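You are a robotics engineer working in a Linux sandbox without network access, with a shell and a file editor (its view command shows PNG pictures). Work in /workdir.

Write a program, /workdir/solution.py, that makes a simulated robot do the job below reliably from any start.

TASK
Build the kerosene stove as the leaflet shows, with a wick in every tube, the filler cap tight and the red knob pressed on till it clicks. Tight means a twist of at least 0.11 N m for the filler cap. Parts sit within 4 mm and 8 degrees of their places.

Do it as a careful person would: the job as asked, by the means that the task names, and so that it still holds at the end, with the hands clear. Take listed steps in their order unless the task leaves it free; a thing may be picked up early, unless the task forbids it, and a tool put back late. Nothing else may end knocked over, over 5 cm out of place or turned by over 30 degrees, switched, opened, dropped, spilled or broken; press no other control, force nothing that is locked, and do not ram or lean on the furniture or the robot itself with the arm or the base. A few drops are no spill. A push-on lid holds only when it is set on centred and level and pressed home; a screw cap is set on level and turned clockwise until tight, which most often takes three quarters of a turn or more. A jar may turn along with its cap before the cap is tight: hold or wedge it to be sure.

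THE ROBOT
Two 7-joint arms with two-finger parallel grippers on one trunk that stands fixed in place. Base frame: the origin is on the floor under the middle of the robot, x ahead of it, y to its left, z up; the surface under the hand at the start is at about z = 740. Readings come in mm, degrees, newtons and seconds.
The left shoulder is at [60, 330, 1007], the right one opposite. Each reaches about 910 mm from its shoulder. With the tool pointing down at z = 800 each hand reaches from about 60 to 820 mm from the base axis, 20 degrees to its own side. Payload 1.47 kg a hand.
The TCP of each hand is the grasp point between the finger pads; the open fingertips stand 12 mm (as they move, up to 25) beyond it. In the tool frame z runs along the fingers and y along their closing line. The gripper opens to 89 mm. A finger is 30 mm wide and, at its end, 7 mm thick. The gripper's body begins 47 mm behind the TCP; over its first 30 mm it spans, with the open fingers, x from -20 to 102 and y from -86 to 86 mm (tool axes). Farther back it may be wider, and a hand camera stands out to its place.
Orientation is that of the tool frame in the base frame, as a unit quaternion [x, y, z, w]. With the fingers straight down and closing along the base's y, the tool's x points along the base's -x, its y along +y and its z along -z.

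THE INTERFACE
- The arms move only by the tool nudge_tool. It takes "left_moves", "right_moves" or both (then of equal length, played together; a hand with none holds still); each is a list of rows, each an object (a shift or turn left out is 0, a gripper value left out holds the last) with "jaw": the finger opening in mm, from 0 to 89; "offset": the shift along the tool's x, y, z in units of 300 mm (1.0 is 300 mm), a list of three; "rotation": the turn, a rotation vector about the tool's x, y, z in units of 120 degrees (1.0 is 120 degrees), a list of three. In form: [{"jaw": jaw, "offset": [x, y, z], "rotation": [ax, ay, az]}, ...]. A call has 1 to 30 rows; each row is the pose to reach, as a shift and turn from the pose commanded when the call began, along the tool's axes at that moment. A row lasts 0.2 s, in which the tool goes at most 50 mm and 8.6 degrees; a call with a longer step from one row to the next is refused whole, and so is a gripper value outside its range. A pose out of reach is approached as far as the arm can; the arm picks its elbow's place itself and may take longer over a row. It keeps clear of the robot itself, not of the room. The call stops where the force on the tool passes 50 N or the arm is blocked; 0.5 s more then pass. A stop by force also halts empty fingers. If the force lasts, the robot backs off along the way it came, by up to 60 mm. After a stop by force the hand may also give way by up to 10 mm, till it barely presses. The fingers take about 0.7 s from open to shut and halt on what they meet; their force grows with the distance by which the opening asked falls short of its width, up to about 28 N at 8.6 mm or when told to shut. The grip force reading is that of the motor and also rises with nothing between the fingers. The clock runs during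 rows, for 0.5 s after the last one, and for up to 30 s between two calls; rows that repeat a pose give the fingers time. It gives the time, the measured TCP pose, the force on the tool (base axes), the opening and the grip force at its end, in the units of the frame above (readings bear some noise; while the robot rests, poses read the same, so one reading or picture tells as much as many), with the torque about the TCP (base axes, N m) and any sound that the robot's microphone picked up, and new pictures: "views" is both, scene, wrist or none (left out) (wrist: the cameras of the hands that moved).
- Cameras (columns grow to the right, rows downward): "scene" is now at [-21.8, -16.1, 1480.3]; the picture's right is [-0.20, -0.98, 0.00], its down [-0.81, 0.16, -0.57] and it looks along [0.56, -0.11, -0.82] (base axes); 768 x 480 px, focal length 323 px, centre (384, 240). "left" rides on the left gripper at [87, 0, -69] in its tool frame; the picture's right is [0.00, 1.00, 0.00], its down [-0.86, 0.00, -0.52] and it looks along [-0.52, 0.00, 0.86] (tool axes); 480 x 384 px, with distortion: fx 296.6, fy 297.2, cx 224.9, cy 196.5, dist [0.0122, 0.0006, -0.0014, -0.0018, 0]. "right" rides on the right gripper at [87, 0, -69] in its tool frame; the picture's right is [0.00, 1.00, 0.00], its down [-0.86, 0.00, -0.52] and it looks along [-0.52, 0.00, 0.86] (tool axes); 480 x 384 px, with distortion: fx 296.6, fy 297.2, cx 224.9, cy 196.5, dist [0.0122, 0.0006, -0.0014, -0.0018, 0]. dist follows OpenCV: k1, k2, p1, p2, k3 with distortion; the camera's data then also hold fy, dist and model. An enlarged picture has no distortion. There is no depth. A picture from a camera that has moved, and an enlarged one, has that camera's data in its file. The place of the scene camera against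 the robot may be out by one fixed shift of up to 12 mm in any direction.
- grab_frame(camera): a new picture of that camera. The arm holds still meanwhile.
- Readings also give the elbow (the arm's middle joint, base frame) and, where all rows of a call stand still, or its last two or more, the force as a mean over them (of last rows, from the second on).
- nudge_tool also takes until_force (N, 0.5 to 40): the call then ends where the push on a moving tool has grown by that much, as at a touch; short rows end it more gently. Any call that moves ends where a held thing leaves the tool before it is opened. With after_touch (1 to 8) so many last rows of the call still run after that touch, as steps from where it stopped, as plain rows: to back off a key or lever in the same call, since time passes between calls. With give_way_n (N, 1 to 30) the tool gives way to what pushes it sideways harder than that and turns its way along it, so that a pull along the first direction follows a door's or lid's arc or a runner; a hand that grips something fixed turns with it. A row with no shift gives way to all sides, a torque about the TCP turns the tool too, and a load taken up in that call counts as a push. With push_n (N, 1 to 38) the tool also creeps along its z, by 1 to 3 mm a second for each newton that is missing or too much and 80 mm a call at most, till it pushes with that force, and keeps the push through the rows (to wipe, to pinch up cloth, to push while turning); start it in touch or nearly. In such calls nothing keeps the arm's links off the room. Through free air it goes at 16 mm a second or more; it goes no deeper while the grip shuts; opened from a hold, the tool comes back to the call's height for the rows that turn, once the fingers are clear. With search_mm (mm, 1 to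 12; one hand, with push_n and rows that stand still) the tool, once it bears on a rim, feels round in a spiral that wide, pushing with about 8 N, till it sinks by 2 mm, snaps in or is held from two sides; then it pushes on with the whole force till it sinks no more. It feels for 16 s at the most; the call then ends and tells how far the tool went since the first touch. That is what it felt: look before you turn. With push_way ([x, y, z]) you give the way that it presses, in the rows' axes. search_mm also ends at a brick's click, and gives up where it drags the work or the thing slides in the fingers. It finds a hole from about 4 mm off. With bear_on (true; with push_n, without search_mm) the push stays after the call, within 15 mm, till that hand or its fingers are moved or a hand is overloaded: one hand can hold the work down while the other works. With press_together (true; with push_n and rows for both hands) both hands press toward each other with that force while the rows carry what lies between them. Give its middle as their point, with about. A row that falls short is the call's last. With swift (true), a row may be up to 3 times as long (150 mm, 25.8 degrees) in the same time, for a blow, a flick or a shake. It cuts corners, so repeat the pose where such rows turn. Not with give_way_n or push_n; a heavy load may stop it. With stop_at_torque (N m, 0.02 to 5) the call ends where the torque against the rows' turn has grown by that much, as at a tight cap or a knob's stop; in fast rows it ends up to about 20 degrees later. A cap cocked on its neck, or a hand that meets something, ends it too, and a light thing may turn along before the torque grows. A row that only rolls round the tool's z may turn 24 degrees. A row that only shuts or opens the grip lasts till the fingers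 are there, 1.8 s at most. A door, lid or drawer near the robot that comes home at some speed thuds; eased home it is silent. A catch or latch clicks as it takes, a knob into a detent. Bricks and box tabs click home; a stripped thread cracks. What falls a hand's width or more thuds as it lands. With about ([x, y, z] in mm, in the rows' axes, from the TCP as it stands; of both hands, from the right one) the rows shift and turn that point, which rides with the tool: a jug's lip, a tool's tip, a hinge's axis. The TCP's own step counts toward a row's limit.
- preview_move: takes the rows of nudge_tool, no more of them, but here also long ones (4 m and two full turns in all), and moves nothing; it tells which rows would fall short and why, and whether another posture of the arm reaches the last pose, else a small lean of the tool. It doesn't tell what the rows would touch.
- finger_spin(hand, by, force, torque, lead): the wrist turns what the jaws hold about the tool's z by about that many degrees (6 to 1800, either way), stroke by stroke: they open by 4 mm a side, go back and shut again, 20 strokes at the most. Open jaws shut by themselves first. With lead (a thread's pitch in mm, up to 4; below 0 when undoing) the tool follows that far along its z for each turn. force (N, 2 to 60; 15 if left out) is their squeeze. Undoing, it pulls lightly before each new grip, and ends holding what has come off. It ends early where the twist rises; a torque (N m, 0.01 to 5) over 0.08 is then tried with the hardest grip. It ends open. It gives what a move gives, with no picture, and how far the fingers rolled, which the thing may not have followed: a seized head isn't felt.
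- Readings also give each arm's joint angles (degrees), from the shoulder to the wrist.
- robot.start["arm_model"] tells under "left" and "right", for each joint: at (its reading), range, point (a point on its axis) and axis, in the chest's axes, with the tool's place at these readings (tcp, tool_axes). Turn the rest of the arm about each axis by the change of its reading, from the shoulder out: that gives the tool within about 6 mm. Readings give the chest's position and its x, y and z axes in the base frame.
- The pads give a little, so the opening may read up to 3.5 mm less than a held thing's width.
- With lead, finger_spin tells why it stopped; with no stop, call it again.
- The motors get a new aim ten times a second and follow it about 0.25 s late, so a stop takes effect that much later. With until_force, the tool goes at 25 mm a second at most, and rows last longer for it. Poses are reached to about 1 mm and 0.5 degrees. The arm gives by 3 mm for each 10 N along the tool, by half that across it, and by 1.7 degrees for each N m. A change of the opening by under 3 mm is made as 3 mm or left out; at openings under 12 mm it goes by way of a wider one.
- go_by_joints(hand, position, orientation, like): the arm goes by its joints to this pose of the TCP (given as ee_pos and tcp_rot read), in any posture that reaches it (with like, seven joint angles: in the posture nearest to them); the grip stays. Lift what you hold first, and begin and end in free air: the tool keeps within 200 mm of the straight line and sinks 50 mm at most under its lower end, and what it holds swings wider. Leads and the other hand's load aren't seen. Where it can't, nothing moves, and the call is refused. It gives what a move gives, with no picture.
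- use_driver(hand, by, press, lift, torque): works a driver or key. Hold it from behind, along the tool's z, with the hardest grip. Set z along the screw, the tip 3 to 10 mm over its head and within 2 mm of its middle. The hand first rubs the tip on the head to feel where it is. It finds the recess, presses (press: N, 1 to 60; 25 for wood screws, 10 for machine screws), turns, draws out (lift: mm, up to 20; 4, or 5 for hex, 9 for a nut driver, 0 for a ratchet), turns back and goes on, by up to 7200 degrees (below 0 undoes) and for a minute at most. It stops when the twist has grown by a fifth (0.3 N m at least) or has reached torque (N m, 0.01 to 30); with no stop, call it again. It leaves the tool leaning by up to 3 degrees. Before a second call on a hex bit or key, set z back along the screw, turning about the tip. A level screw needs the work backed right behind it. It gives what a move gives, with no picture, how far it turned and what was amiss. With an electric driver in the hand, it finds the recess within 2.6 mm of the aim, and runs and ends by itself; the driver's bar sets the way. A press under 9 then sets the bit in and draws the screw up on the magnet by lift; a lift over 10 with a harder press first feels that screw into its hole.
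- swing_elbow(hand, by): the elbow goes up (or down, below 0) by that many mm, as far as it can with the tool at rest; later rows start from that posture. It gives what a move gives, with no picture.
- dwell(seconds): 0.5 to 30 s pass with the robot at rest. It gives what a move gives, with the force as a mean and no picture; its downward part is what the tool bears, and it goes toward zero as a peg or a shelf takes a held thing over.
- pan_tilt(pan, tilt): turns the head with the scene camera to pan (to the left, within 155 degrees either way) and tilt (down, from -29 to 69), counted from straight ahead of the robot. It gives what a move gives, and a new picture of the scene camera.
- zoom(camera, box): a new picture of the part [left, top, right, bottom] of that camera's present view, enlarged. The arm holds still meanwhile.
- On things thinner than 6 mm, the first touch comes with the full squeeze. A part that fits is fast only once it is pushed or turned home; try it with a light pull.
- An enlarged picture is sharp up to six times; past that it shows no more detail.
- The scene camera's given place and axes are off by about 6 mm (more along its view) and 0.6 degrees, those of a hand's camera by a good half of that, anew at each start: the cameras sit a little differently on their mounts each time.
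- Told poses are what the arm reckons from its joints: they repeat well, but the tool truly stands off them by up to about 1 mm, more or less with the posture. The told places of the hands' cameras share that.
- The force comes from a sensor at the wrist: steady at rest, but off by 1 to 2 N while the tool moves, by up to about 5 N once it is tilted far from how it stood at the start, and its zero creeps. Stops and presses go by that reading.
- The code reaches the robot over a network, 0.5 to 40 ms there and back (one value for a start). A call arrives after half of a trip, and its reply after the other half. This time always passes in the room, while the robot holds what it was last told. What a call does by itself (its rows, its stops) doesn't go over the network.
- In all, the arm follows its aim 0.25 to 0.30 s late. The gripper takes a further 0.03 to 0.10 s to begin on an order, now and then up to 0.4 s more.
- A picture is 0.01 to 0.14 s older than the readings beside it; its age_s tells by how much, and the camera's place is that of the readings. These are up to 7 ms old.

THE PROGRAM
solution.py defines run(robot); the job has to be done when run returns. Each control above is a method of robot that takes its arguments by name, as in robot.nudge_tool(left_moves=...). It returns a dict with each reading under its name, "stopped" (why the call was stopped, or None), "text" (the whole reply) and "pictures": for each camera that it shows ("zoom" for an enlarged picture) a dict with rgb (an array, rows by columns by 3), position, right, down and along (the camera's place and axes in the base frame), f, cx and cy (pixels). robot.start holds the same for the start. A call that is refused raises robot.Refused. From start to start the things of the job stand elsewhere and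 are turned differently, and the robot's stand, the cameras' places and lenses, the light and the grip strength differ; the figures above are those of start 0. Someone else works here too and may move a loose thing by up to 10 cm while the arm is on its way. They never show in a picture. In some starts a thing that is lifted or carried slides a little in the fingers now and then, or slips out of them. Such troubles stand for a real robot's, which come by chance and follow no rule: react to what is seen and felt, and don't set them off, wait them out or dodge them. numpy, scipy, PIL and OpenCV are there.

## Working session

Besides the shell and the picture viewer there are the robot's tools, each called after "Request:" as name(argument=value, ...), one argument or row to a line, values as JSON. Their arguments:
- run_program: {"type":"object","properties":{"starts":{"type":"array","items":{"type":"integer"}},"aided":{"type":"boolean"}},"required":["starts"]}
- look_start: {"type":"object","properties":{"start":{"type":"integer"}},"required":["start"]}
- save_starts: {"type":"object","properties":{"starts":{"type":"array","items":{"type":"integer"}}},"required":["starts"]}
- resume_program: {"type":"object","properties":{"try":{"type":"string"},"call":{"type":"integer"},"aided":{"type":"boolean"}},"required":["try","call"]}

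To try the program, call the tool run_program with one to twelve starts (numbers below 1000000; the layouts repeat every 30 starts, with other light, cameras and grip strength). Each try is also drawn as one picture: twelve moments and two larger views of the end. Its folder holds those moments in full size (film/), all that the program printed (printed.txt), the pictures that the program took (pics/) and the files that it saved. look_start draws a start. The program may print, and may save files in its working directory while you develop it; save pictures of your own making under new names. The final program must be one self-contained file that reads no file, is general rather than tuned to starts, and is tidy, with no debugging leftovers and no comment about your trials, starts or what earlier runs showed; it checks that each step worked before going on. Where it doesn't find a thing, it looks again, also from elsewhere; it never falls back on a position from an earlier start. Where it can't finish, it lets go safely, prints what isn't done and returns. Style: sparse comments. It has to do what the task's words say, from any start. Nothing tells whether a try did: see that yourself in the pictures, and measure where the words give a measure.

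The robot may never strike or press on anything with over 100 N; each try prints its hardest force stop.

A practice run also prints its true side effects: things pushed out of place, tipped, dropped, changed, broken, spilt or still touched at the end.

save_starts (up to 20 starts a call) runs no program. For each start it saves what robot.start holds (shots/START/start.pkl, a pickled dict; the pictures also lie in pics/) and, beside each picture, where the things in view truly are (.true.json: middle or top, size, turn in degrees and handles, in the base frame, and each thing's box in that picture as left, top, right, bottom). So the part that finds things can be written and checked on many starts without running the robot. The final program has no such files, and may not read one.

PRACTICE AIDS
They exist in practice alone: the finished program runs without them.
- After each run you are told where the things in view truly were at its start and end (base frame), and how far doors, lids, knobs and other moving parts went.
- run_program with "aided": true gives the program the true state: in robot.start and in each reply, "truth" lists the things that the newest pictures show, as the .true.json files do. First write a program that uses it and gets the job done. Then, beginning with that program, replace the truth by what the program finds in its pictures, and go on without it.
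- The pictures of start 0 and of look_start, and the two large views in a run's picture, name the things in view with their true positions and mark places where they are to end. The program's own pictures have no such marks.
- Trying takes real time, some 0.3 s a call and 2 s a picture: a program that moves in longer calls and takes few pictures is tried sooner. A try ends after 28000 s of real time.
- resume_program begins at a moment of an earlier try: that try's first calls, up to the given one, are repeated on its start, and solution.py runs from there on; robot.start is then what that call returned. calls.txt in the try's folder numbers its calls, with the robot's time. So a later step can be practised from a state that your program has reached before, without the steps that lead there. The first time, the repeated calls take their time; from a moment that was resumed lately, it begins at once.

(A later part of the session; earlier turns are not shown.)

```bash
cd /workdir && ls && wc -l src/*.py && cat src/00_head.py src/05_dev.py src/10_shapes.py
```

```text
dev
pics
runs
shots
solution.py
src
start0
view
   80 src/00_head.py
   24 src/05_dev.py
  193 src/10_shapes.py
  267 src/20_vision.py
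  365 src/30_things.py
  186 src/40_arm.py
  362 src/50_bench.py
  527 src/60_build.py
 2004 total
"""Assembles the kerosene stove in the leaflet's order. Units: mm, degrees, N, N m."""
import contextlib
import functools
import itertools
from dataclasses import dataclass, replace

import cv2
import numpy as np
from scipy.spatial import cKDTree
from scipy.spatial.transform import Rotation
import pickle, time  #DEV
LOG = open('log.txt', 'w') if 'OFFLINE' not in globals() else None  #DEV
np.set_printoptions(precision=2, suppress=True, linewidth=200)  #DEV
def log(*a): print(*a, file=LOG, flush=True)  #DEV

TABLE = 740.0
BOARD = TABLE + 9.0
UP = np.array([0.0, 0.0, 1.0])


class Trouble(Exception):
    """A step did not work."""


# ---------------------------------------------------------------- poses (4 x 4)

def shift(x=0.0, y=0.0, z=0.0):
    pose = np.eye(4)
    pose[:3, 3] = x, y, z
    return pose


def turn(x=0.0, y=0.0, z=0.0):
    pose = np.eye(4)
    pose[:3, :3] = cv2.Rodrigues(np.radians([x, y, z], dtype=float))[0]
    return pose


def turn_of(pose):
    return Rotation.from_matrix(pose[:3, :3]).as_rotvec(degrees=True)


def inverse(pose):
    return np.linalg.inv(pose)


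def carry(pose, points):
    return np.asarray(points) @ pose[:3, :3].T + pose[:3, 3]


def norm(vectors):
    return np.linalg.norm(vectors, axis=-1)


def polar(radius, angle):
    return radius * np.cos(np.radians(angle)), radius * np.sin(np.radians(angle))


def wrap(angle):
    return (angle + 180) % 360 - 180


def lean(pose):
    """Angle between the pose's z axis and the vertical."""
    return np.degrees(np.arccos(np.clip(pose[2, 2], -1, 1)))


def slant(tool):
    """Angle by which a tool points away from straight down."""
    return 180 - lean(tool)


def heading(pose):
    return np.degrees(np.arctan2(-pose[0, 1], pose[1, 1]))


def tool_down(yaw, tilt=0.0):
    """Tool orientation; a tilt above 0 swings the fingers toward the camera's side."""
    return turn(z=yaw) @ turn(y=180 + tilt)

import os  #DEV
VIEWS = [0]  #DEV
def note_view(view, picture):  #DEV
    VIEWS[0] += 1; view.number = VIEWS[0]  #DEV
    dump('view', (view.number, view.camera.name, view.hands, view.links))  #DEV
def dump(tag, data):  #DEV
    if LOG:  #DEV
        with open('dump.pkl', 'ab') as f: pickle.dump((tag, data), f)  #DEV
def note_bench(bench, views, tag='bench'):  #DEV
    dump(tag, dict(views=[v.number for v in views], cameras={n: (c.error, c.white) for n, c in bench.cameras.items()}, tank=bench.tank.pose, boards=bench.boards,  #DEV
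                   **{g: [(t.kind.name, t.pose, t.seat) if isinstance(t, Part) else ('leaflet' if t.shape is LEAFLET_BULK else 'holder', t.pose, None) for t in getattr(bench, g)] for g in ('loose', 'fitted', 'fixtures')}))  #DEV
FITS = [0]  #DEV
def note_fit(tag, fit, before):  #DEV
    FITS[0] += 1; q = fit.quality(); ims = []  #DEV
    d = fit.pose @ inverse(before)  #DEV
    each = [(o.view.camera.name[0], int(o.count), round(float(o.support(np.zeros((1, 6)), 1.5)[0] / (o.count + 5)), 2)) for o in fit.outlines()]  #DEV
    log(f'  fit{FITS[0]} {tag} q {q:.2f}', each, 'at', fit.pose[:3, 3], 'd', fit.pose[:3, 3] - before[:3, 3], 'rot', turn_of(d).round(1), 'lean %.1f' % lean(fit.pose), 'sd', fit.spread[:5])  #DEV
    if tag == 'tank' and q > 0.55: return  #DEV
    for o in fit.outlines(5.0):  #DEV
        im = ((o.view.rgb / 255) ** 0.75 * 255).astype(np.uint8)[..., ::-1].copy()  #DEV
        for p in o.pixels: cv2.circle(im, tuple(np.round(p).astype(int).tolist()), 1, (255, 0, 255), -1)  #DEV
        ims.append(cv2.resize(im, None, fx=384 / im.shape[0], fy=384 / im.shape[0], interpolation=cv2.INTER_AREA))  #DEV
    if ims: cv2.imwrite(f'fit{FITS[0]:03d}_{tag}.jpg', np.hstack(ims), [cv2.IMWRITE_JPEG_QUALITY, 80])  #DEV

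# ---------------------------------------------------------------- shapes

def circle(x, y, radius, z, count):
    angle = (np.arange(count) + 0.5) * 2 * np.pi / count
    cos, sin = np.cos(angle), np.sin(angle)
    return np.stack([x + radius * cos, y + radius * sin, z + 0 * cos], 1), np.stack([-sin, cos, 0 * cos], 1)


def segment(start, end, count):
    start, way = np.array(start, float), np.subtract(end, start)
    return start + np.outer((np.arange(count) + 0.5) / count, way), np.tile(way / norm(way), (count, 1))


class Shape:
    """Upright tubes (x, y, radius, bore, bottom, top) and the edges that show in a picture:
    rims (x, y, radius, z), the sides of walls (x, y, radius, bottom, top) and lines (start, end)."""

    def __init__(self, tubes=(), rims=(), walls=(), lines=()):
        self.tubes, self.rims, self.walls, self.lines = list(tubes), list(rims), list(walls), list(lines)

    def __add__(self, other):
        return Shape(self.tubes + other.tubes, self.rims + other.rims, self.walls + other.walls,
                     self.lines + other.lines)

    def around(self, radius, angles):
        """Copies of a round shape on a circle."""
        spots = [polar(radius, angle) for angle in angles]
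        return Shape(*([spot + row[2:] for spot in spots for row in rows]
                       for rows in (self.tubes, self.rims, self.walls)))

    def moved(self, x, y, z):
        """A round shape in another place."""
        return Shape([(x, y, r, bore, bottom + z, top + z) for _, _, r, bore, bottom, top in self.tubes],
                     [(x, y, r, height + z) for _, _, r, height in self.rims],
                     [(x, y, r, bottom + z, top + z) for _, _, r, bottom, top in self.walls])

    def edges(self, eye, spacing):
        """Points and tangents of the edges that the shape does not hide from the eye."""
        def count(length, least):
            return int(np.clip(length / spacing, least, 90))

        curves = [circle(x, y, r, z, count(2 * np.pi * r, 8)) for x, y, r, z in self.rims]
        curves += [segment(a, b, count(norm(np.subtract(a, b)), 1)) for a, b in self.lines]
        for x, y, r, bottom, top in self.walls:
            toward = np.degrees(np.arctan2(eye[1] - y, eye[0] - x))
            half = np.degrees(np.arccos(min(1, r / np.hypot(eye[0] - x, eye[1] - y))))
            for dx, dy in (polar(r, toward + half), polar(r, toward - half)):
                curves.append(segment((x + dx, y + dy, bottom), (x + dx, y + dy, top), count(top - bottom, 2)))
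        points, tangents = (np.vstack(rows) for rows in zip(*curves))
        shown = ~self.hides(points, eye)
        return points[shown], tangents[shown]

    def hides(self, points, eye, grow=-0.2):
        if not self.tubes:
            return np.zeros(len(points), bool)
        x, y, radius, bore, bottom, top = np.array(self.tubes, float).T
        ray = eye - points
        length = norm(ray)[:, None]
        dx, dy, dz = (ray / length + 1e-9).T[..., None]
        px, py, pz = points[:, :1] - x, points[:, 1:2] - y, points[:, 2:]
        low, high = np.sort([(bottom - grow - pz) / dz, (top + grow - pz) / dz], 0)
        low, high = np.maximum(low, 0), np.minimum(high, length)
        a, b, c = dx * dx + dy * dy, px * dx + py * dy, px * px + py * py

        def inside(r):
            root = np.sqrt(np.maximum(b * b - a * (c - r * r), 0))
            return np.maximum(np.minimum((root - b) / a, high) - np.maximum((-root - b) / a, low), 0)

        return (inside(radius + grow) - inside(np.maximum(bore - grow, 0)) * (bore > 0) > 0.3).any(1)

    def distance(self, points):
        if not self.tubes:
            return np.full(len(points), np.inf)
        x, y, radius, bore, bottom, top = np.array(self.tubes, float).T
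        off = np.hypot(points[:, :1] - x, points[:, 1:2] - y)
        across = np.maximum(off - radius, np.where(bore > 0, bore - off, -np.inf))
        along = np.maximum(bottom - points[:, 2:], points[:, 2:] - top)
        return np.where((across > 0) & (along > 0), np.hypot(across, along), np.maximum(across, along)).min(1)

    def lowest(self, pose):
        ends = carry(pose, [[(x, y, bottom), (x, y, top)] for x, y, _, _, bottom, top in self.tubes])
        return (ends[..., 2].min(1) - np.array(self.tubes)[:, 2] * norm(pose[2, :2])).min()

    def cloud(self):
        """Points on the surface, for keeping clear of it."""
        rings = [segment(a, b, int(norm(np.subtract(a, b)) / 6) + 1)[0] for a, b in self.lines]
        for x, y, radius, bore, bottom, top in self.tubes:
            profile = [(r, top) for r in np.arange(radius, bore - 0.1, -9)] + [(bore, top)]
            profile += [(radius, z) for z in np.arange(top - 12, bottom, -12)] + [(radius, bottom)] * (bottom == 0)
            rings += [circle(x, y, r, z, int(np.clip(2.5 * r, 1, 20 + 0.8 * r)))[0] for r, z in profile]
        return np.vstack(rings)


def tube(radius, bottom, top, bore=0.0, rims=(), wall=None):
    return Shape([(0, 0, radius, bore, bottom, top)], [(0, 0) + rim for rim in rims],
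                 [(0, 0, radius) + wall] if wall else [])


def sleeve(radius, height, wall):
    bore = radius - wall
    return tube(radius, 0, height, bore, [(radius, height), (bore, height), (radius, 0), (bore, 0)], (0, height))


def fins(angles):
    shape = Shape()
    for angle in angles:
        corners = carry(turn(z=angle), [[67, -3, 26], [104, -3, 26], [104, 3, 26], [67, 3, 26]])
        shape += Shape(lines=zip(corners, np.roll(corners, 1, 0)))
        for radius in range(70, 103, 4):
            shape += tube(2.8, 0, 26).around(radius, [angle])
    return shape


WICK_CIRCLE, RIM_CIRCLE = 44.0, 94.0
TUBE_ANGLES, SOCKET_ANGLES, NECK_ANGLE = range(0, 360, 36), (60, 180, 300), 120

TANK = (tube(110.5, 0, 52, rims=[(111.2, 52)]) + tube(107, 52, 55) + tube(68.3, 55, 63, rims=[(68.3, 63)])
        + tube(53, 63, 71, rims=[(53.1, 71)]) + tube(26.5, 71, 79, rims=[(26.5, 79)])
        + tube(7.8, 71, 100, 6.0, [(7.7, 100), (5.6, 99)], (74, 98)).around(WICK_CIRCLE, TUBE_ANGLES)
        + tube(11, 55, 84, 8, [(10.9, 84), (7.6, 83.3)], (62, 82)).around(RIM_CIRCLE, SOCKET_ANGLES)
        + (tube(10.8, 61, 71, 7.9, [(10.8, 71), (7.9, 71)]) + tube(14, 55, 61, rims=[(14, 61)])
           ).around(RIM_CIRCLE, [NECK_ANGLE])
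        + (tube(8, 55, 65, rims=[(8, 65)], wall=(57, 64)) + tube(3.5, 65, 75, wall=(66, 73))).around(RIM_CIRCLE, [0]))
KNOB = (tube(13, 0, 14, rims=[(13, 0)], wall=(1, 13))
        + tube(13.7, 14, 20, rims=[(13.7, 20)], wall=(14.5, 19.5)) + tube(12.5, 20, 21, rims=[(12.5, 21)]))
KNOB_HOLE = tube(13, 0, 21, rims=[(4, 0)])
CAP = tube(15, 0, 15.5, rims=[(14.9, 15.5), (14.9, 0)], wall=(1, 14))
CAP_HOLE = tube(15, 0, 15.5, rims=[(12, 0)])
WICK = tube(5, 0, 53, rims=[(4.9, 53), (4.9, 1)], wall=(2, 52))
WICK_HOLDER = tube(11.2, 0, 18.4, rims=[(11.2, 18.4), (11.2, 0)], wall=(1, 17))
LEG = tube(7, 0, 125, rims=[(7, 125), (6.9, 1)], wall=(2, 124)) + tube(3, 125, 136)
LEG_PIN = tube(7, 0, 125) + tube(3, 125, 136, rims=[(2.5, 136)], wall=(126, 135))
LEG_HOLDER = tube(13.2, 0, 30, rims=[(13.2, 30), (13.2, 0)], wall=(1, 29))
INNER, OUTER, SHIELD = sleeve(31.5, 85, 2.5), sleeve(58, 100, 2.5), sleeve(73.5, 115, 2.3)
SPREADER = tube(35, 8, 10.4, rims=[(35, 10.4)]) + tube(26, 0, 8) + tube(8.8, 10.4, 25, 0, [(8.6, 25)], (12, 24))
RING = (tube(108, 0, 2.5, 62, [(108, 2), (62, 0)]) + tube(66, 2.5, 15, 62, [(66, 15), (62, 15)])
        + Shape(rims=[polar(RIM_CIRCLE, a) + (5, 2.5) for a in (0, 120, 240)]) + fins((60, 180, 300)))


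def sheet(lines):
    """Lines (across, up, across, up) on the leaflet, which leans back from its foot."""
    return Shape(lines=[carry(turn(y=30), [[0, a, b], [0, c, d]]) for a, b, c, d in lines])


LEAFLET = sheet([(-210, up, 210, up) for up in (1, 95, 183, 270, 300)] + [(y, 0, y, 300) for y in (-210, 210)]
                + [(101, 8, 101, 270), (0, 95, 0, 270), (-101, 95, -101, 270), (-52, 8, -52, 95)])
LEAFLET_BULK = (sheet([(-212, up, 212, up) for up in range(0, 306, 8)])
                + Shape(lines=[([x, y, 0], [x, y, min(x, 300 - x) * 1.73]) for y in (-212, 212)
                               for x in range(10, 300, 10)]))


LINK_RADIUS = 65.0


def fingertip(width):
    """How far the fingertips stand beyond the TCP."""
    return np.sqrt(55 ** 2 - (width / 2 - 10) ** 2) - 30.7


@functools.lru_cache(maxsize=256)
def hand_boxes(width):
    """The hand as boxes in the tool frame: their middles and half sizes."""
    tip, inner = fingertip(width), width / 2
    knuckle = 56 + width / 3
    finger = [(15.7, inner, inner + 6.5, tip - 40, tip), (8, inner, inner + 13, tip - 45, tip - 7),
              (12, inner, inner + 22, tip - 53, tip - 38), (19, 0, knuckle - 14, tip - 64, tip - 48),
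              (19, 0, knuckle, tip - 95, tip - 58)]
    boxes = [(-x, x, side * y0, side * y1, z0, z1) for x, y0, y1, z0, z1 in finger for side in (1, -1)]
    boxes += [(-37, 37, -52, 52, -170, -56), (-57, -30, -25, 25, -125, -78), (72, 111, -15, 15, -104, -61),
              (30, 95, -10, 10, -135, -90), (-52, 52, -52, 52, -300, -150)]
    bounds = np.array(boxes, float).reshape(-1, 3, 2)
    return bounds.mean(2), np.abs(bounds[..., 1] - bounds[..., 0]) / 2


def hand_distance(pose, width, points):
    middle, half = hand_boxes(round(width))
    local = carry(inverse(pose), points)
    local = local[(local > (middle - half).min(0) - 25).all(1) & (local < (middle + half).max(0) + 25).all(1)]
    outside = np.abs(local[:, None] - middle) - half
    return (norm(np.maximum(outside, 0)) + np.minimum(outside.max(2), 0)).min(initial=25)


def hand_hides(pose, width, points, eye):
    middle, half = hand_boxes(round(width))
    local, eye = carry(inverse(pose), points), carry(inverse(pose), eye)
    apart = (np.abs(eye - middle) > half + 12).any(1)
    middle, half = middle[apart], half[apart] + 0.5
    ray = (eye - local + 1e-9)[:, None]
    near, far = np.sort([(middle - half - local[:, None]) / ray, (middle + half - local[:, None]) / ray], 0)
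    return (np.minimum(far.min(2), 1) - np.maximum(near.max(2), 0) > 0.01).any(1)
```

```bash
cd /workdir && cat src/20_vision.py
```

```text
# ---------------------------------------------------------------- pictures

def told_pose(picture):
    pose = shift(*picture['position'])
    axes = np.column_stack([picture['right'], picture['down'], picture['along']])
    pose[:3, :3] = Rotation.from_matrix(axes).as_matrix()
    return pose


def grain_of(image, sigma):
    """Edge direction as a doubled angle, near length 1 close to a clear edge."""
    gx, gy = (cv2.Sobel(image, cv2.CV_32F, *way, scale=sigma / 8) for way in ((1, 0), (0, 1)))
    xx, yy, xy = (gx * gx).sum(2), (gy * gy).sum(2), (gx * gy).sum(2)
    floor = 0.012 ** 2 + 2 * np.median((xx + yy)[::4, ::4])
    return np.dstack([xx - yy, 2 * xy]) / (xx + yy + floor)[..., None]


class Camera:
    def __init__(self, name, picture, arm=None):
        self.name, self.arm = name, arm
        self.mount = inverse(arm.pose) @ told_pose(picture) if arm else told_pose(picture)
        self.size = np.array(picture['rgb'].shape[1::-1])
        self.f, self.centre = picture['f'], np.array([picture['cx'], picture['cy']])
        self.doubt = np.array([2.5, 2.5, 5, 0.3, 0.3, 0.3] if arm else [9, 9, 14, 0.6, 0.6, 0.6])
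        self.error = np.eye(4)
        self.white = None

    def box(self, point, radius):
        """The part of the picture around a point; None if the point is out of sight."""
        local = carry(inverse(self.arm.pose @ self.mount if self.arm else self.mount), point)
        middle = local[:2] / max(local[2], 1) * self.f + self.centre
        if (middle < 0).any() or (middle > self.size).any():
            return None
        half = self.size / 2 * np.clip(2 * self.f * radius / local[2] / self.size[1], 1 / 6, 1)
        middle = np.clip(middle, half, self.size - half)
        return [int(round(edge)) for edge in np.r_[middle - half, middle + half]]


class View:
    """An undistorted picture, its camera and where the hands and the arms' links stood."""

    def __init__(self, picture, camera, hands, links):
        self.camera, self.hands, self.links = camera, hands, links
        self.rgb = picture['rgb']
        self.size = np.array(self.rgb.shape[1::-1])
        self.f, self.centre = picture['f'], np.array([picture['cx'], picture['cy']]) - 0.5
        self.told = told_pose(picture)
        self.play = 0.002

    @property
    def pose(self):
        return self.told @ self.camera.error

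    @property
    def eye(self):
        return self.pose[:3, 3]

    def project(self, points):
        local = carry(inverse(self.pose), points)
        return local[..., :2] / np.maximum(local[..., 2:], 1) * self.f + self.centre

    def covers(self, pixels, margin=3):
        return ((pixels > margin) & (pixels < self.size - 1 - margin)).all(-1)

    def scale(self, point):
        """Pixels per mm."""
        return self.f / max(carry(inverse(self.pose), point)[2], 30)

    def robot_hides(self, points):
        eye = self.eye
        rays, links = (points - eye) / norm(points - eye)[:, None], self.links - eye
        along = np.maximum(rays @ links.T, 0)
        hidden = (norm(links) ** 2 - along ** 2 < LINK_RADIUS ** 2).any(1)
        return hidden | np.any([hand_hides(pose, width, points, eye) for pose, width in self.hands], 0)

    @functools.lru_cache(maxsize=10)
    def blurred(self, sigma):
        return cv2.GaussianBlur(np.sqrt(self.rgb.astype(np.float32) / 255), (0, 0), sigma)

    @functools.lru_cache(maxsize=40)
    def grain(self, sigma):
        return grain_of(self.blurred(sigma), sigma)

    def tones(self):
        """Redness, yellowness and lightness, in logarithms."""
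        logs = 2 * np.log(self.blurred(1.0) + 0.03)
        return np.dstack([logs[..., 0] - logs[..., 1], logs[..., 1] - logs[..., 2], logs.max(2)]).astype(np.float16)

    def free(self):
        """255 where the robot is not in the way."""
        pixels = np.stack(np.meshgrid(*(np.arange(4, n, 8) for n in self.size)), -1)
        rays = np.dstack([(pixels - self.centre) / self.f, np.ones(pixels.shape[:2])])
        free = ~self.robot_hides(carry(self.pose, 900 * rays.reshape(-1, 3))).reshape(pixels.shape[:2])
        return cv2.resize(cv2.erode(np.uint8(free) * 255, None), self.rgb.shape[1::-1])

    @functools.lru_cache(maxsize=100)
    def painted(self, paint):
        """How well each free pixel matches a paint, and how free it is."""
        low, high = np.float32(paint).T + np.float32(self.camera.white)
        inside = np.minimum(self.tones - low, high - self.tones) / np.float32([0.1, 0.14, 0.3])
        return np.dstack([np.uint8(np.clip(inside + 0.5, 0, 1).prod(2) * self.free), self.free])


def sample(image, pixels):
    """Values of a map at a (rows, columns, 2) array of pixels; 0 outside it."""
    pixels = np.asarray(pixels, np.float32)
    return np.concatenate([cv2.remap(image, pixels[i:i + 30000], None, cv2.INTER_LINEAR)
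                           for i in range(0, len(pixels), 30000)])


def agreement(grain, pixels, tangents):
    """From -1 to 1: how well the picture's edges run along the tangents."""
    tx, ty = tangents[..., 0], tangents[..., 1]
    found = sample(grain, pixels)
    return (found[..., 0] * (ty * ty - tx * tx) - found[..., 1] * 2 * tx * ty) / (tx * tx + ty * ty + 1e-12)


def motion(change):
    return shift(*change[:3]) @ turn(*change[3:])


class Outline:
    """A shape's visible edge points in a view and how they follow small motions about given axes."""

    def __init__(self, view, shape, pose, axes, others, spacing, slip):
        self.view, eye = view, view.eye
        self.scale = view.scale(axes[:3, 3])
        points, tangents = shape.edges(carry(inverse(pose), eye), spacing / self.scale)
        points, tangents = carry(pose, points), tangents @ pose[:3, :3].T
        shown = view.covers(view.project(points))
        shown[shown] = ~view.robot_hides(points[shown])
        for other in others:
            shown[shown] = ~other.hides(points[shown], eye)
        self.points, self.count = points[shown], shown.sum()
        self.pixels = view.project(self.points) + slip * self.scale
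        self.tangents = view.project(self.points + 0.1 * tangents[shown]) - view.project(self.points)
        self.normals = self.tangents[:, ::-1] * [1, -1] / (norm(self.tangents)[:, None] + 1e-12)
        self.flow = self.flow_about(axes)

    def flow_about(self, axes):
        ways, arm = axes[:3, :3].T, self.points - axes[:3, 3]
        moves = [way + 0 * arm for way in ways] + [np.cross(np.radians(way), arm) for way in ways]
        pixels = self.view.project(self.points)
        return np.stack([self.view.project(self.points + 0.01 * move) - pixels for move in moves], 2) * 100

    def support(self, changes, tolerance):
        pixels = self.pixels + np.einsum('nij,mj->mni', self.flow, changes, optimize=True)
        sigma = 2 ** (max(0, round(2 * np.log2(max(tolerance, 0.1) / 1.5))) / 2)
        return agreement(self.view.grain(sigma), pixels, self.tangents.astype(np.float32)).sum(1)

    def offsets(self, width):
        """Distance along each normal to the likeliest edge, and a weight for it."""
        steps = np.arange(-width - 1, width + 1.1, 0.5)
        line = self.pixels[:, None] + steps[:, None] * self.normals[:, None]
        along = 1.3 * self.normals[:, None, ::-1] * [1, -1]
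        profile = sum(sample(self.view.blurred(0.8), line + k * along) for k in (-1, 0, 1)) / 3
        slope, steps = norm(profile[:, 2:] - profile[:, :-2]), steps[2:-2]
        before, here, after = slope[:, :-2], slope[:, 1:-1], slope[:, 2:]
        peaks = here * (here >= before) * (here >= after)
        best = (np.sqrt(peaks) * np.exp(-(steps / width) ** 2)).argmax(1)
        a, b, c, peak = (rows[np.arange(self.count), best] for rows in (before, here, after, peaks))
        offset = steps[best] + 0.5 * np.clip(0.5 * (a - c) / (a - 2 * b + c - 1e-9), -1, 1)
        return offset, (peak > 0.01) * peak / (peak + 0.03)


class Fit:
    """Finds a shape's pose in views. Motions count along and about the axes; doubt is their spread."""

    def __init__(self, shape, pose, axes, doubt, views, others=()):
        self.shape, self.start, self.axes, self.views, self.others = shape, pose, axes, views, others
        self.doubt = np.maximum(np.array(doubt, float), 1e-3)
        self.change = np.zeros(6)
        self.spread = self.doubt
        self.slips = {view: np.zeros(2) for view in views}
        self.seen = 0

    @property
    def pose(self):
        return self.axes @ motion(self.change) @ inverse(self.axes) @ self.start

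    def outlines(self, spacing=4.0):
        axes = self.axes @ shift(*self.change[:3])
        outlines = [Outline(view, self.shape, self.pose, axes, self.others, spacing, self.slips[view])
                    for view in self.views]
        return [outline for outline in outlines if outline.count >= 6]

    def search(self, rounds=6, tries=500):
        """Narrows a cloud of guesses down on the best supported pose."""
        dice = np.random.default_rng(0)
        cover = np.diag(self.doubt ** 2)
        for _ in range(rounds):
            outlines = self.outlines(6.0)
            if not outlines:
                break
            changes = dice.multivariate_normal(np.zeros(6), cover, tries, method='eigh') * (np.arange(tries) > 0)[:, None]
            score = 0
            for outline in outlines:
                across = np.einsum('ni,nij->nj', outline.normals, outline.flow)
                stray = np.sqrt(np.mean((across @ cover * across).sum(1)))
                score = score + outline.support(changes, min(0.6 * stray, 12)) / np.sqrt(outline.count)
            score = score / sum(np.sqrt(outline.count) for outline in outlines)
            score -= 0.004 * (((self.change + changes) / self.doubt) ** 2).sum(1)
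            best = changes[np.argsort(-score)[:tries // 25]]
            self.change = self.change + best[:5].mean(0)
            cover = 0.8 * np.cov(best.T) + 0.2 * cover
        return self

    def refine(self, widths=(3, 2, 1.5, 1.5), calibrate=False):
        """Least squares on the nearest edges, with the cameras' mounting errors if asked."""
        cameras = list({view.camera.name: view.camera for view in self.views}.values()) if calibrate else []
        shared = 6 + 6 * len(cameras)
        for width in widths:
            outlines = self.outlines()
            rows, offsets, weights = [], [], []
            for i, outline in enumerate(outlines):
                row = np.zeros((outline.count, shared + 2 * len(outlines)))
                row[:, :6] = np.einsum('ni,nij->nj', outline.normals, outline.flow)
                if calibrate:
                    k = 6 + 6 * cameras.index(outline.view.camera)
                    row[:, k:k + 6] = -np.einsum('ni,nij->nj', outline.normals, outline.flow_about(outline.view.pose))
                row[:, shared + 2 * i:shared + 2 * i + 2] = outline.normals * outline.scale
                offset, weight = outline.offsets(width)
                rows.append(row), offsets.append(offset), weights.append(weight)
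            if not outlines:
                break
            rows, offsets, weights = np.vstack(rows), np.concatenate(offsets), np.concatenate(weights)
            so_far = np.concatenate([self.change] + [np.r_[c.error[:3, 3], turn_of(c.error)] for c in cameras]
                                    + [self.slips[outline.view] for outline in outlines])
            play = [[o.view.play * (100 + norm(o.view.eye - self.axes[:3, 3]))] * 2 for o in outlines]
            prior = np.concatenate([self.doubt] + [c.doubt for c in cameras] + play) ** -2
            step = np.zeros(len(prior))
            for _ in range(5):
                robust = weights / (1 + ((offsets - rows @ step) / (width / 3)) ** 2)
                normal = rows.T * robust @ rows + np.diag(prior)
                step = np.linalg.solve(normal, rows.T @ (robust * offsets) - prior * so_far)
            self.change = self.change + step[:6]
            self.spread = np.sqrt(np.diag(np.linalg.inv(normal))[:6])
            for outline, slip in zip(outlines, step[shared:].reshape(-1, 2)):
                self.slips[outline.view] += slip
            for i, camera in enumerate(cameras):
                camera.error = camera.error @ motion(step[6 + 6 * i:12 + 6 * i])
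        return self

    def quality(self, spacing=4.0):
        """Near 0 for a wrong pose, toward 1 for a right one."""
        outlines = self.outlines(spacing)
        self.seen = sum(outline.count for outline in outlines)
        support = sum(outline.support(np.zeros((1, 6)), 1.5)[0] for outline in outlines)
        return float(support / (self.seen + 10))


def balance(camera, views, middle):
    """Takes the colour of the table's top as the camera's white; paints are counted from it."""
    x, y = np.meshgrid(np.arange(-170, 171, 10.0), np.arange(-550, 551, 10.0))
    points = np.stack([x + middle[0], y + middle[1], 0 * x + TABLE], -1)
    tones = []
    for view in views:
        if view.camera is camera:
            pixels = view.project(points)
            tones.append(sample(np.float32(view.tones), pixels)[view.covers(pixels)])
    tones = np.vstack(tones)
    tones = tones[(np.abs(tones[:, 0] + 0.1) < 0.3) & (np.abs(tones[:, 1] - 0.1) < 0.4)]
    camera.white = np.median(tones[tones[:, 2] > np.percentile(tones[:, 2], 35)], 0)
```

```bash
cd /workdir && cat src/30_things.py
```

```text
# ---------------------------------------------------------------- the parts

# Paints: ranges of redness, yellowness and lightness.
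GREEN = (-3, -0.18), (-1, 1), (-3, 1)
RED = (0.55, 4), (-1, 0.5), (-1.2, 2)
BRASS = (0.02, 0.5), (0.48, 4), (-1.1, 2)
BROWN = (0.34, 0.8), (0.1, 1.2), (-2.2, -0.3)
WOOD = (0.16, 0.42), (0.12, 0.5), (-0.9, 1)
PALE = (-0.05, 0.19), (-0.15, 0.15), (-0.7, 1)
GREY = (-0.08, 0.18), (-0.2, 0.17), (-1.4, -0.25)
DARK = (-0.14, 0.4), (-0.5, 0.5), (-4, -0.42)
NEUTRAL = (-0.1, 0.19), (-0.2, 0.17), (-1.6, 1)
BARE = (-0.08, 0.08), (-0.12, 0.12), (-0.8, 0.4)


@dataclass(frozen=True)
class Grip:
    """The fingers close on the axis, or on a wall at the offset, and reach from top down to level."""
    width: float
    level: float
    top: float
    offset: float = 0.0
    cost: float = 0.0
    tilts = 0, 12, -12, 22, -22, 31, -31, 39, -39, 46, -46

    def pose(self, tilt, side=1):
        """The tool in the part's frame, with the pads centred on the gripped stretch."""
        bite, slope = self.top - self.level, np.tan(np.radians(abs(tilt))) + 1e-9
        across = max(min(31 * np.cos(np.radians(tilt)), bite / slope) - bite * slope, 0) / 2
        way = 1 if tilt >= 0 else -1
        return (shift(way * across, side * self.offset, self.level) @ tool_down(0, tilt)
                @ shift(way * 15.5, 0, -fingertip(self.width)))


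@dataclass(frozen=True)
class FlankGrip:
    """For a lying part: the leading corner of the pads stands at level and only so far beyond the axis."""
    width: float
    level: float
    beyond: float
    cost: float = 20.0
    offset = 0.0
    tilts = 31, -31, 39, -39, 46, -46, 53, -53, 60, -60, 75, -75, 90, -90

    def pose(self, tilt, side=1):
        way = np.sign(tilt)
        return (shift(-way * self.beyond, 0, self.level) @ tool_down(0, tilt)
                @ shift(-way * 15.5, 0, -fingertip(self.width)))


@dataclass(eq=False)
class Kind:
    """A sort of part. Its marks (paint, weight, radius, heights) are rings of colour around its axis.
    Above its seat it is lined up at the hovers, meets its guide at entry and may be let go below guided.
    The telltale shows at one end only; a reversible part has two like ends."""
    name: str
    shape: Shape
    paint: tuple
    marks: tuple
    grips: tuple = ()
    hovers: tuple = ()
    entry: float = 0.0
    guided: float = 0.0
    count: int = 1
    holder: Shape = None
    telltale: Shape = None
    reversible: bool = False
    tipping: float = 0.0
    period: int = 0

    def radius(self):
        return max(np.hypot(x, y) + r for x, y, r, *_ in self.shape.tubes)

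    def height(self):
        return max(row[5] for row in self.shape.tubes)

    @property
    def span(self):
        return max(self.radius, self.height / 2)

    @property
    def flip(self):
        return shift(z=self.height) @ turn(y=180)

    @property
    def may_lie(self):
        return self.reversible or self.telltale is not None

    @property
    def tumbles(self):
        """So small that it may be found any way up."""
        return self.span < 20

    def rest(self, tip=0, angle=0):
        """The pose on a floor at the origin, tipped over toward that angle."""
        pose = turn(z=angle) @ turn(y=tip) @ shift(z=-self.height / 2)
        return shift(z=-self.shape.lowest(pose)) @ pose


STOVE = Kind('tank', TANK, GREEN, ((GREEN, 1, 88, (50,)), (GREEN, -0.5, 45, (66,)), (GREEN, -0.3, 130, (45,))),
             period=360)
KINDS = {kind.name: kind for kind in (
    Kind('heat shield', SHIELD, GREEN, ((GREEN, 1, 70, (40, 70, 100)), (GREEN, -0.5, 95, (70,))),
         (Grip(3.7, 101, 115, 72.3),), (138, 45), 8, 4, reversible=True, tipping=4),
    Kind('pot ring', RING, DARK, ((DARK, 1, 85, (7,)), (DARK, -0.6, 42, (7,)), (DARK, -0.4, 122, (7,))),
         (Grip(5.1, 4.5, 15, 64),), (28,), 13, 4, tipping=1, period=120),
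    Kind('outer sleeve', OUTER, DARK, ((DARK, 1, 54, (25, 55, 85)), (DARK, -0.8, 80, (30, 80))),
         (Grip(4.5, 82, 100, 56.7),), (130, 72), 8, 4, reversible=True, tipping=5),
    Kind('inner sleeve', INNER, DARK, ((DARK, 1, 26, (20, 45, 75)), (DARK, -0.8, 50, (20, 70))),
         (Grip(63, 60, 85), Grip(7, 68, 85, 29, 25), FlankGrip(63, 72, 10)), (70,), 8, 4, reversible=True, tipping=9),
    Kind('flame spreader', SPREADER, GREY, ((GREY, 1, 24, (14,)), (GREY, -0.8, 47, (12,))),
         (Grip(17.7, 13, 25),), (23,), 8, 4, tipping=5),
    Kind('leg', LEG, NEUTRAL, ((BROWN, 0.5, 9, (15, 28)), (GREY, 0.5, 0, (65, 90, 115))),
         (Grip(14, 103, 125), FlankGrip(14, 85, 4.5), FlankGrip(14, 112, 4.5, 28)), (45,), 30, 16,
         count=3, holder=LEG_HOLDER, telltale=LEG_PIN),
    Kind('wick', WICK, NEUTRAL, ((BROWN, 0.6, 9, (10, 18)), (PALE, 0.4, 0, (40, 52))),
         (Grip(10, 36, 53), FlankGrip(10, 45, 2.5), FlankGrip(10, 35, 2.5, 25)), (45,), 30, 21,
         count=10, holder=WICK_HOLDER, reversible=True),
    Kind('red knob', KNOB, RED, ((RED, 1, 6, (12,)), (RED, -0.5, 24, (12,))),
         (Grip(27, 6, 21), Grip(27, 11, 21, cost=10), FlankGrip(27, 18, 10.5), FlankGrip(27, 25, 10.5, 25)),
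         (26,), 11, 4, telltale=KNOB_HOLE, tipping=14),
    Kind('filler cap', CAP, BRASS, ((BRASS, 1, 8, (9,)), (BRASS, -0.8, 26, (9,))),
         (Grip(30, 4, 15.5), Grip(30, 8, 15.5, cost=15), FlankGrip(30, 15, 12), FlankGrip(30, 22.5, 12.5, 25)),
         (15,), 0, 3, telltale=CAP_HOLE, tipping=14))}


@dataclass(eq=False)
class Thing:
    shape: Shape
    pose: np.ndarray

    @property
    def cloud(self):
        return carry(self.pose, self.shape.cloud)

    def hides(self, points, eye):
        back = inverse(self.pose)
        return self.shape.hides(carry(back, points), carry(back, eye))

    def distance(self, points):
        return self.shape.distance(carry(inverse(self.pose), points))


class Part(Thing):
    """A stray part does not stand as it was laid out. A fitted one has a seat in the tank's frame."""

    def __init__(self, kind, pose, in_holder=False, stray=False):
        super().__init__(kind.shape, pose)
        self.kind, self.in_holder, self.stray, self.seat = kind, in_holder, stray, None

    @property
    def axes(self):
        return self.pose @ shift(z=self.kind.height / 2)

    @property
    def middle(self):
        return self.axes[:3, 3]

    @property
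    def tipping(self):
        """How far its lean is in doubt."""
        return 0.5 if self.in_holder else max(self.kind.tipping, 9 * self.stray)

    def clashes(self, things):
        cloud = self.cloud
        return any(np.mean(thing.distance(cloud) < -1) > 0.15 or
                   (thing.shape is self.shape and norm(thing.middle - self.middle) < self.kind.radius + 3)
                   for thing in things if norm(thing.pose[:2, 3] - self.middle[:2]) < 200)

    def flat(self):
        """The nearest pose in which it rests flat on the table or a board."""
        hinge, angle = np.cross(UP, self.pose[:3, 2]), lean(self.pose)
        hinge *= (90 * round(angle / 90) - angle) / (norm(hinge) + 1e-9)
        pose = shift(*self.middle) @ turn(*hinge) @ shift(*-self.middle) @ self.pose
        lowest = self.shape.lowest(pose)
        return shift(z=min(TABLE - lowest, BOARD - lowest, key=abs)) @ pose


# ---------------------------------------------------------------- finding things

class Area:
    """A rectangle of the table as a grid, and the views that show it."""

    def __init__(self, views, low, high, step=2.0):
        self.views, self.step = views, step
        self.xy = np.stack(np.meshgrid(*(np.arange(a, b, step) for a, b in zip(low, high)), indexing='ij'), -1)

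    def flatten(self, view, image, z):
        """A view's map as it lies on the level plane at that height."""
        corner = np.array([[0, self.step, self.xy[0, 0, 0]], [self.step, 0, self.xy[0, 0, 1]], [0, 0, z], [0, 0, 1]])
        lens = np.array([[view.f, 0, view.centre[0]], [0, view.f, view.centre[1]], [0, 0, 1]])
        return cv2.warpPerspective(image, lens @ inverse(view.pose)[:3] @ corner, self.xy.shape[1::-1],
                                   flags=cv2.INTER_LINEAR | cv2.WARP_INVERSE_MAP)

    def paint(self, paint, z):
        """The share of the views in which each point at that height shows the paint."""
        total = np.zeros(self.xy.shape, np.float32)
        for view in self.views:
            total += self.flatten(view, view.painted(paint), z)
        return total[..., 0] / (total[..., 1] + 75)

    def grains(self, heights):
        """The edges on which the views agree at each height."""
        totals = np.zeros((len(heights),) + self.xy.shape[:2] + (3,), np.float32)
        for view in self.views:
            weight = np.float32(min(view.scale(np.r_[self.xy.mean((0, 1)), TABLE]), 1.5) ** 2 / 255)
            for total, z in zip(totals, heights):
                free = weight * cv2.erode(self.flatten(view, view.free, z), None)[..., None]
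                total[..., :2] += free * grain_of(self.flatten(view, view.blurred(0.8), z), 1.0)
                total[..., 2:] += free
        return totals[..., :2] / (totals[..., 2:] + 0.5)

    def gather(self, image, points, values=1.0):
        """At each place, the mean of a map at these offsets from it, times the values."""
        reach = int(np.abs(points).max() / self.step) + 4
        cells = np.arange(-reach, reach + 1) * self.step
        along_x, along_y = (np.maximum(1 - np.abs(cells - points[:, i, None]) / self.step, 0) for i in (0, 1))
        return cv2.filter2D(image, -1, np.float32((along_x.T * values) @ along_y / len(points)))

    def likeness(self, marks):
        score = 0
        for paint, weight, radius, heights in marks:
            found = sum(self.paint(paint, TABLE + 5 + z) for z in heights) / len(heights)
            found = cv2.GaussianBlur(found, (0, 0), (1 + 0.03 * radius) / self.step)
            score = score + weight * self.gather(found, circle(0, 0, radius, 0, 12 + 2 * radius)[0])
        return score

    def outlined(self, grain, points, tangents):
        """At each place, how well the edges follow an outline."""
        tx, ty = tangents[:, 0], tangents[:, 1]
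        return self.gather(grain[..., 0], points, tx * tx - ty * ty) - self.gather(grain[..., 1], points, 2 * tx * ty)

    def peaks(self, score, apart):
        score = score.copy()
        while score.max() > 0.1:
            cell = np.unravel_index(score.argmax(), score.shape)
            yield float(score[cell]), cell
            score[norm(self.xy - self.xy[cell]) < apart] = 0


def standing_guesses(kind, area, others):
    """Likely parts by their colours, as they stand on the table or in holders."""
    score = area.likeness(kind.marks)
    for other in others:
        if not kind.tumbles or other.kind is STOVE:
            score[norm(area.xy - other.middle[:2]) < other.kind.radius + 0.6 * kind.radius] = 0
    floor = BOARD if kind.holder else TABLE + 5 * (kind.tipping > 0)
    for likeness, cell in area.peaks(score, 8 + kind.radius):
        yield likeness, Part(kind, shift(*area.xy[cell], floor), in_holder=kind.holder is not None)


def stray_guesses(kind, area, floors):
    """Likely parts by their outline from above, standing or lying on any of the floors."""
    radius, half = kind.radius, kind.height / 2
    rim, level = max(row[2:] for row in kind.shape.rims)
    ways = {level: [(kind.rest(), *circle(0, 0, rim, 0, 48))]}
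    if kind.may_lie:
        sides = [segment((-half, y, 0), (half, y, 0), 30) for y in (-radius, radius)]
        ends = [segment((x, -radius, 0), (x, radius, 0), int(30 * radius / half)) for x in (-half, half)]
        beyond = [(points + (half + 12) * np.sign(points[:, :1]) * [1, 0, 0], tangents[:, [1, 0, 2]])
                  for points, tangents in (segment((-15, y, 0), (15, y, 0), 8) for y in (-radius, radius))]
        lines = [np.vstack(rows) for rows in zip(*sides, *ends, *beyond)]
        ways[radius] = [(kind.rest(90, angle), *(carry(turn(z=angle), rows) for rows in lines))
                        for angle in np.arange(0, 180, min(15, 220 / half))]
    best, poses = np.zeros(area.xy.shape[:2], np.float32), []
    which = np.zeros(best.shape, int)
    for level, rests in ways.items():
        for floor, grain in zip(floors, area.grains(floors + level)):
            grain = cv2.GaussianBlur(grain, (0, 0), (0.5 + 0.06 * radius) / area.step)
            tint = area.paint(kind.paint, floor + level)
            for rest, points, tangents in rests:
                score = area.outlined(grain, points, tangents) * (0.3 + area.gather(tint, 0.6 * points))
                which[score > best], best = len(poses), np.maximum(best, score)
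                poses.append(shift(z=floor) @ rest)
    return [(likeness, Part(kind, shift(*area.xy[cell]) @ poses[which[cell]], stray=True))
            for likeness, cell in itertools.islice(area.peaks(best, 5 + 0.6 * kind.span), 40)]


def best_turn(shape, pose, views, others, period):
    """The pose turned about its own axis, and shifted a little, to where the pictures support it best."""
    changes = np.array([[x, y, 0, 0, 0, 0] for x in range(-9, 10, 3) for y in range(-9, 10, 3)], float)
    options = []
    for angle in range(0, period, 4):
        fit = Fit(shape, pose @ turn(z=angle), pose, [0] * 6, views, others)
        support = sum((o.support(changes, 3.5 * o.scale) for o in fit.outlines(6.0)), np.zeros(len(changes)))
        fit.change = changes[support.argmax()]
        options.append((support.max(), fit.pose))
    return max(options, key=lambda option: option[0])[1]


def nearest_views(views, point, count, others=()):
    def worth(view):
        hidden = view.robot_hides(point[None])[0] or any(other.hides(point[None], view.eye)[0] for other in others)
        return view.scale(point) * view.covers(view.project(point), 0) * (1 - 0.7 * hidden)

    return [view for view in sorted(views, key=worth, reverse=True)[:count] if worth(view) > 0]


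def telltale_support(kind, fit):
    """Above 0 where the telltale shows, below 0 where it should and does not."""
    if kind.telltale is None:
        return 0.0
    sign = Fit(kind.telltale, fit.pose, fit.axes, [0] * 6, fit.views, fit.others)
    sign.slips = fit.slips
    return sign.quality(2.5) - 0.3 * sign.seen / (sign.seen + 10)


def recognise(part, views, others):
    """Moves a guessed part to its best fit in the views and gives the quality of that."""
    kind, poses = part.kind, [part.pose]
    others = [other for other in others if norm(other.pose[:2, 3] - part.middle[:2]) < 260]
    views = nearest_views(views, part.middle, 5, others)
    if kind.period:
        poses = [best_turn(kind.shape, part.pose, views[:2], others, kind.period)]
    elif kind.tumbles:
        poses += [shift(*part.middle) @ turn(z=angle) @ turn(y=tip) @ shift(z=-kind.height / 2)
                  for tip, angle in [(0, 0), (180, 0)] + [(90, angle) for angle in range(0, 360, 30)]]
    elif kind.telltale and not part.in_holder:
        poses.append(part.pose @ kind.flip)
    stray, tipping = 2.5 + 0.05 * kind.radius, part.tipping
    doubt = [stray, stray, (4 + 0.05 * kind.span * part.stray) if tipping > 0.5 else 1, tipping, tipping, 2 * bool(kind.period)]
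    shape = kind.shape + kind.holder if part.in_holder else kind.shape
    fits = [Fit(shape, pose, pose @ shift(z=kind.height / 2), doubt, views, others).search().refine() for pose in poses]
    worths = [fit.quality() + 0.5 * telltale_support(kind, fit) for fit in fits]
    fit = fits[np.argmax(worths)]
    if len(fits) > 1: log('   ways', sorted([(round(w, 2), round(f.quality(), 2), round(lean(f.pose))) for w, f in zip(worths, fits)])[::-1][:5])  #DEV
    part.pose = fit.pose @ kind.flip if kind.reversible and lean(fit.pose) > 90 else fit.pose
    if part.in_holder:
        bare = Fit(kind.shape, fit.pose, fit.axes, [0] * 6, views, others + [Thing(kind.holder, fit.pose)])
        bare.slips = fit.slips
        return min(fit.quality(), bare.quality() + 0.1)
    return fit.quality()


def detect(count, guesses, views, others):
    """The best fitting of the guessed parts that take up no room of the others."""
    tried, found = [], []
    for likeness, part in itertools.islice((guess for guess in guesses if not guess[1].clashes(others)), count + 14):
        if len(found) == count and min(worth for worth, _, other in tried if other in found) > likeness + 0.7:
            break
        quality = recognise(part, views, others)
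        tried.append((quality + likeness, quality, part))
        found = []
        for worth, quality, part in sorted(tried, key=lambda row: -row[0]):
            if len(found) < count and (quality > 0.42 or quality > 0.3 and worth > 0.8) and not part.clashes(others + found):
                found.append(part)
    if tried: log(part.kind.name, [(round(w - q, 2), round(q, 2)) for w, q, _ in tried])  #DEV
    return found


def find_leaflet(views, tank):
    """The leaflet stands behind the work, facing the robot."""
    fits = []
    for x, y in itertools.product(range(140, 400, 80), range(-360, 460, 80)):
        pose = shift(tank[0] + x, tank[1] + y, TABLE)
        fits.append(Fit(LEAFLET, pose, pose, [30, 30, 0, 0, 0, 6], views[:1]).search(7, 300))
    fits = sorted(fits, key=Fit.quality)[-3:]
    fits = [Fit(LEAFLET, fit.pose, fit.pose, [6, 6, 1, 0, 0.5, 1.5], views).search(5) for fit in fits]
    best = max(fits, key=Fit.quality)
    log('leaflet', best.pose[:2, 3], round(heading(best.pose)), round(best.quality(), 2))  #DEV
    return [Thing(LEAFLET_BULK, best.pose)] if best.quality() > 0.25 else []
```

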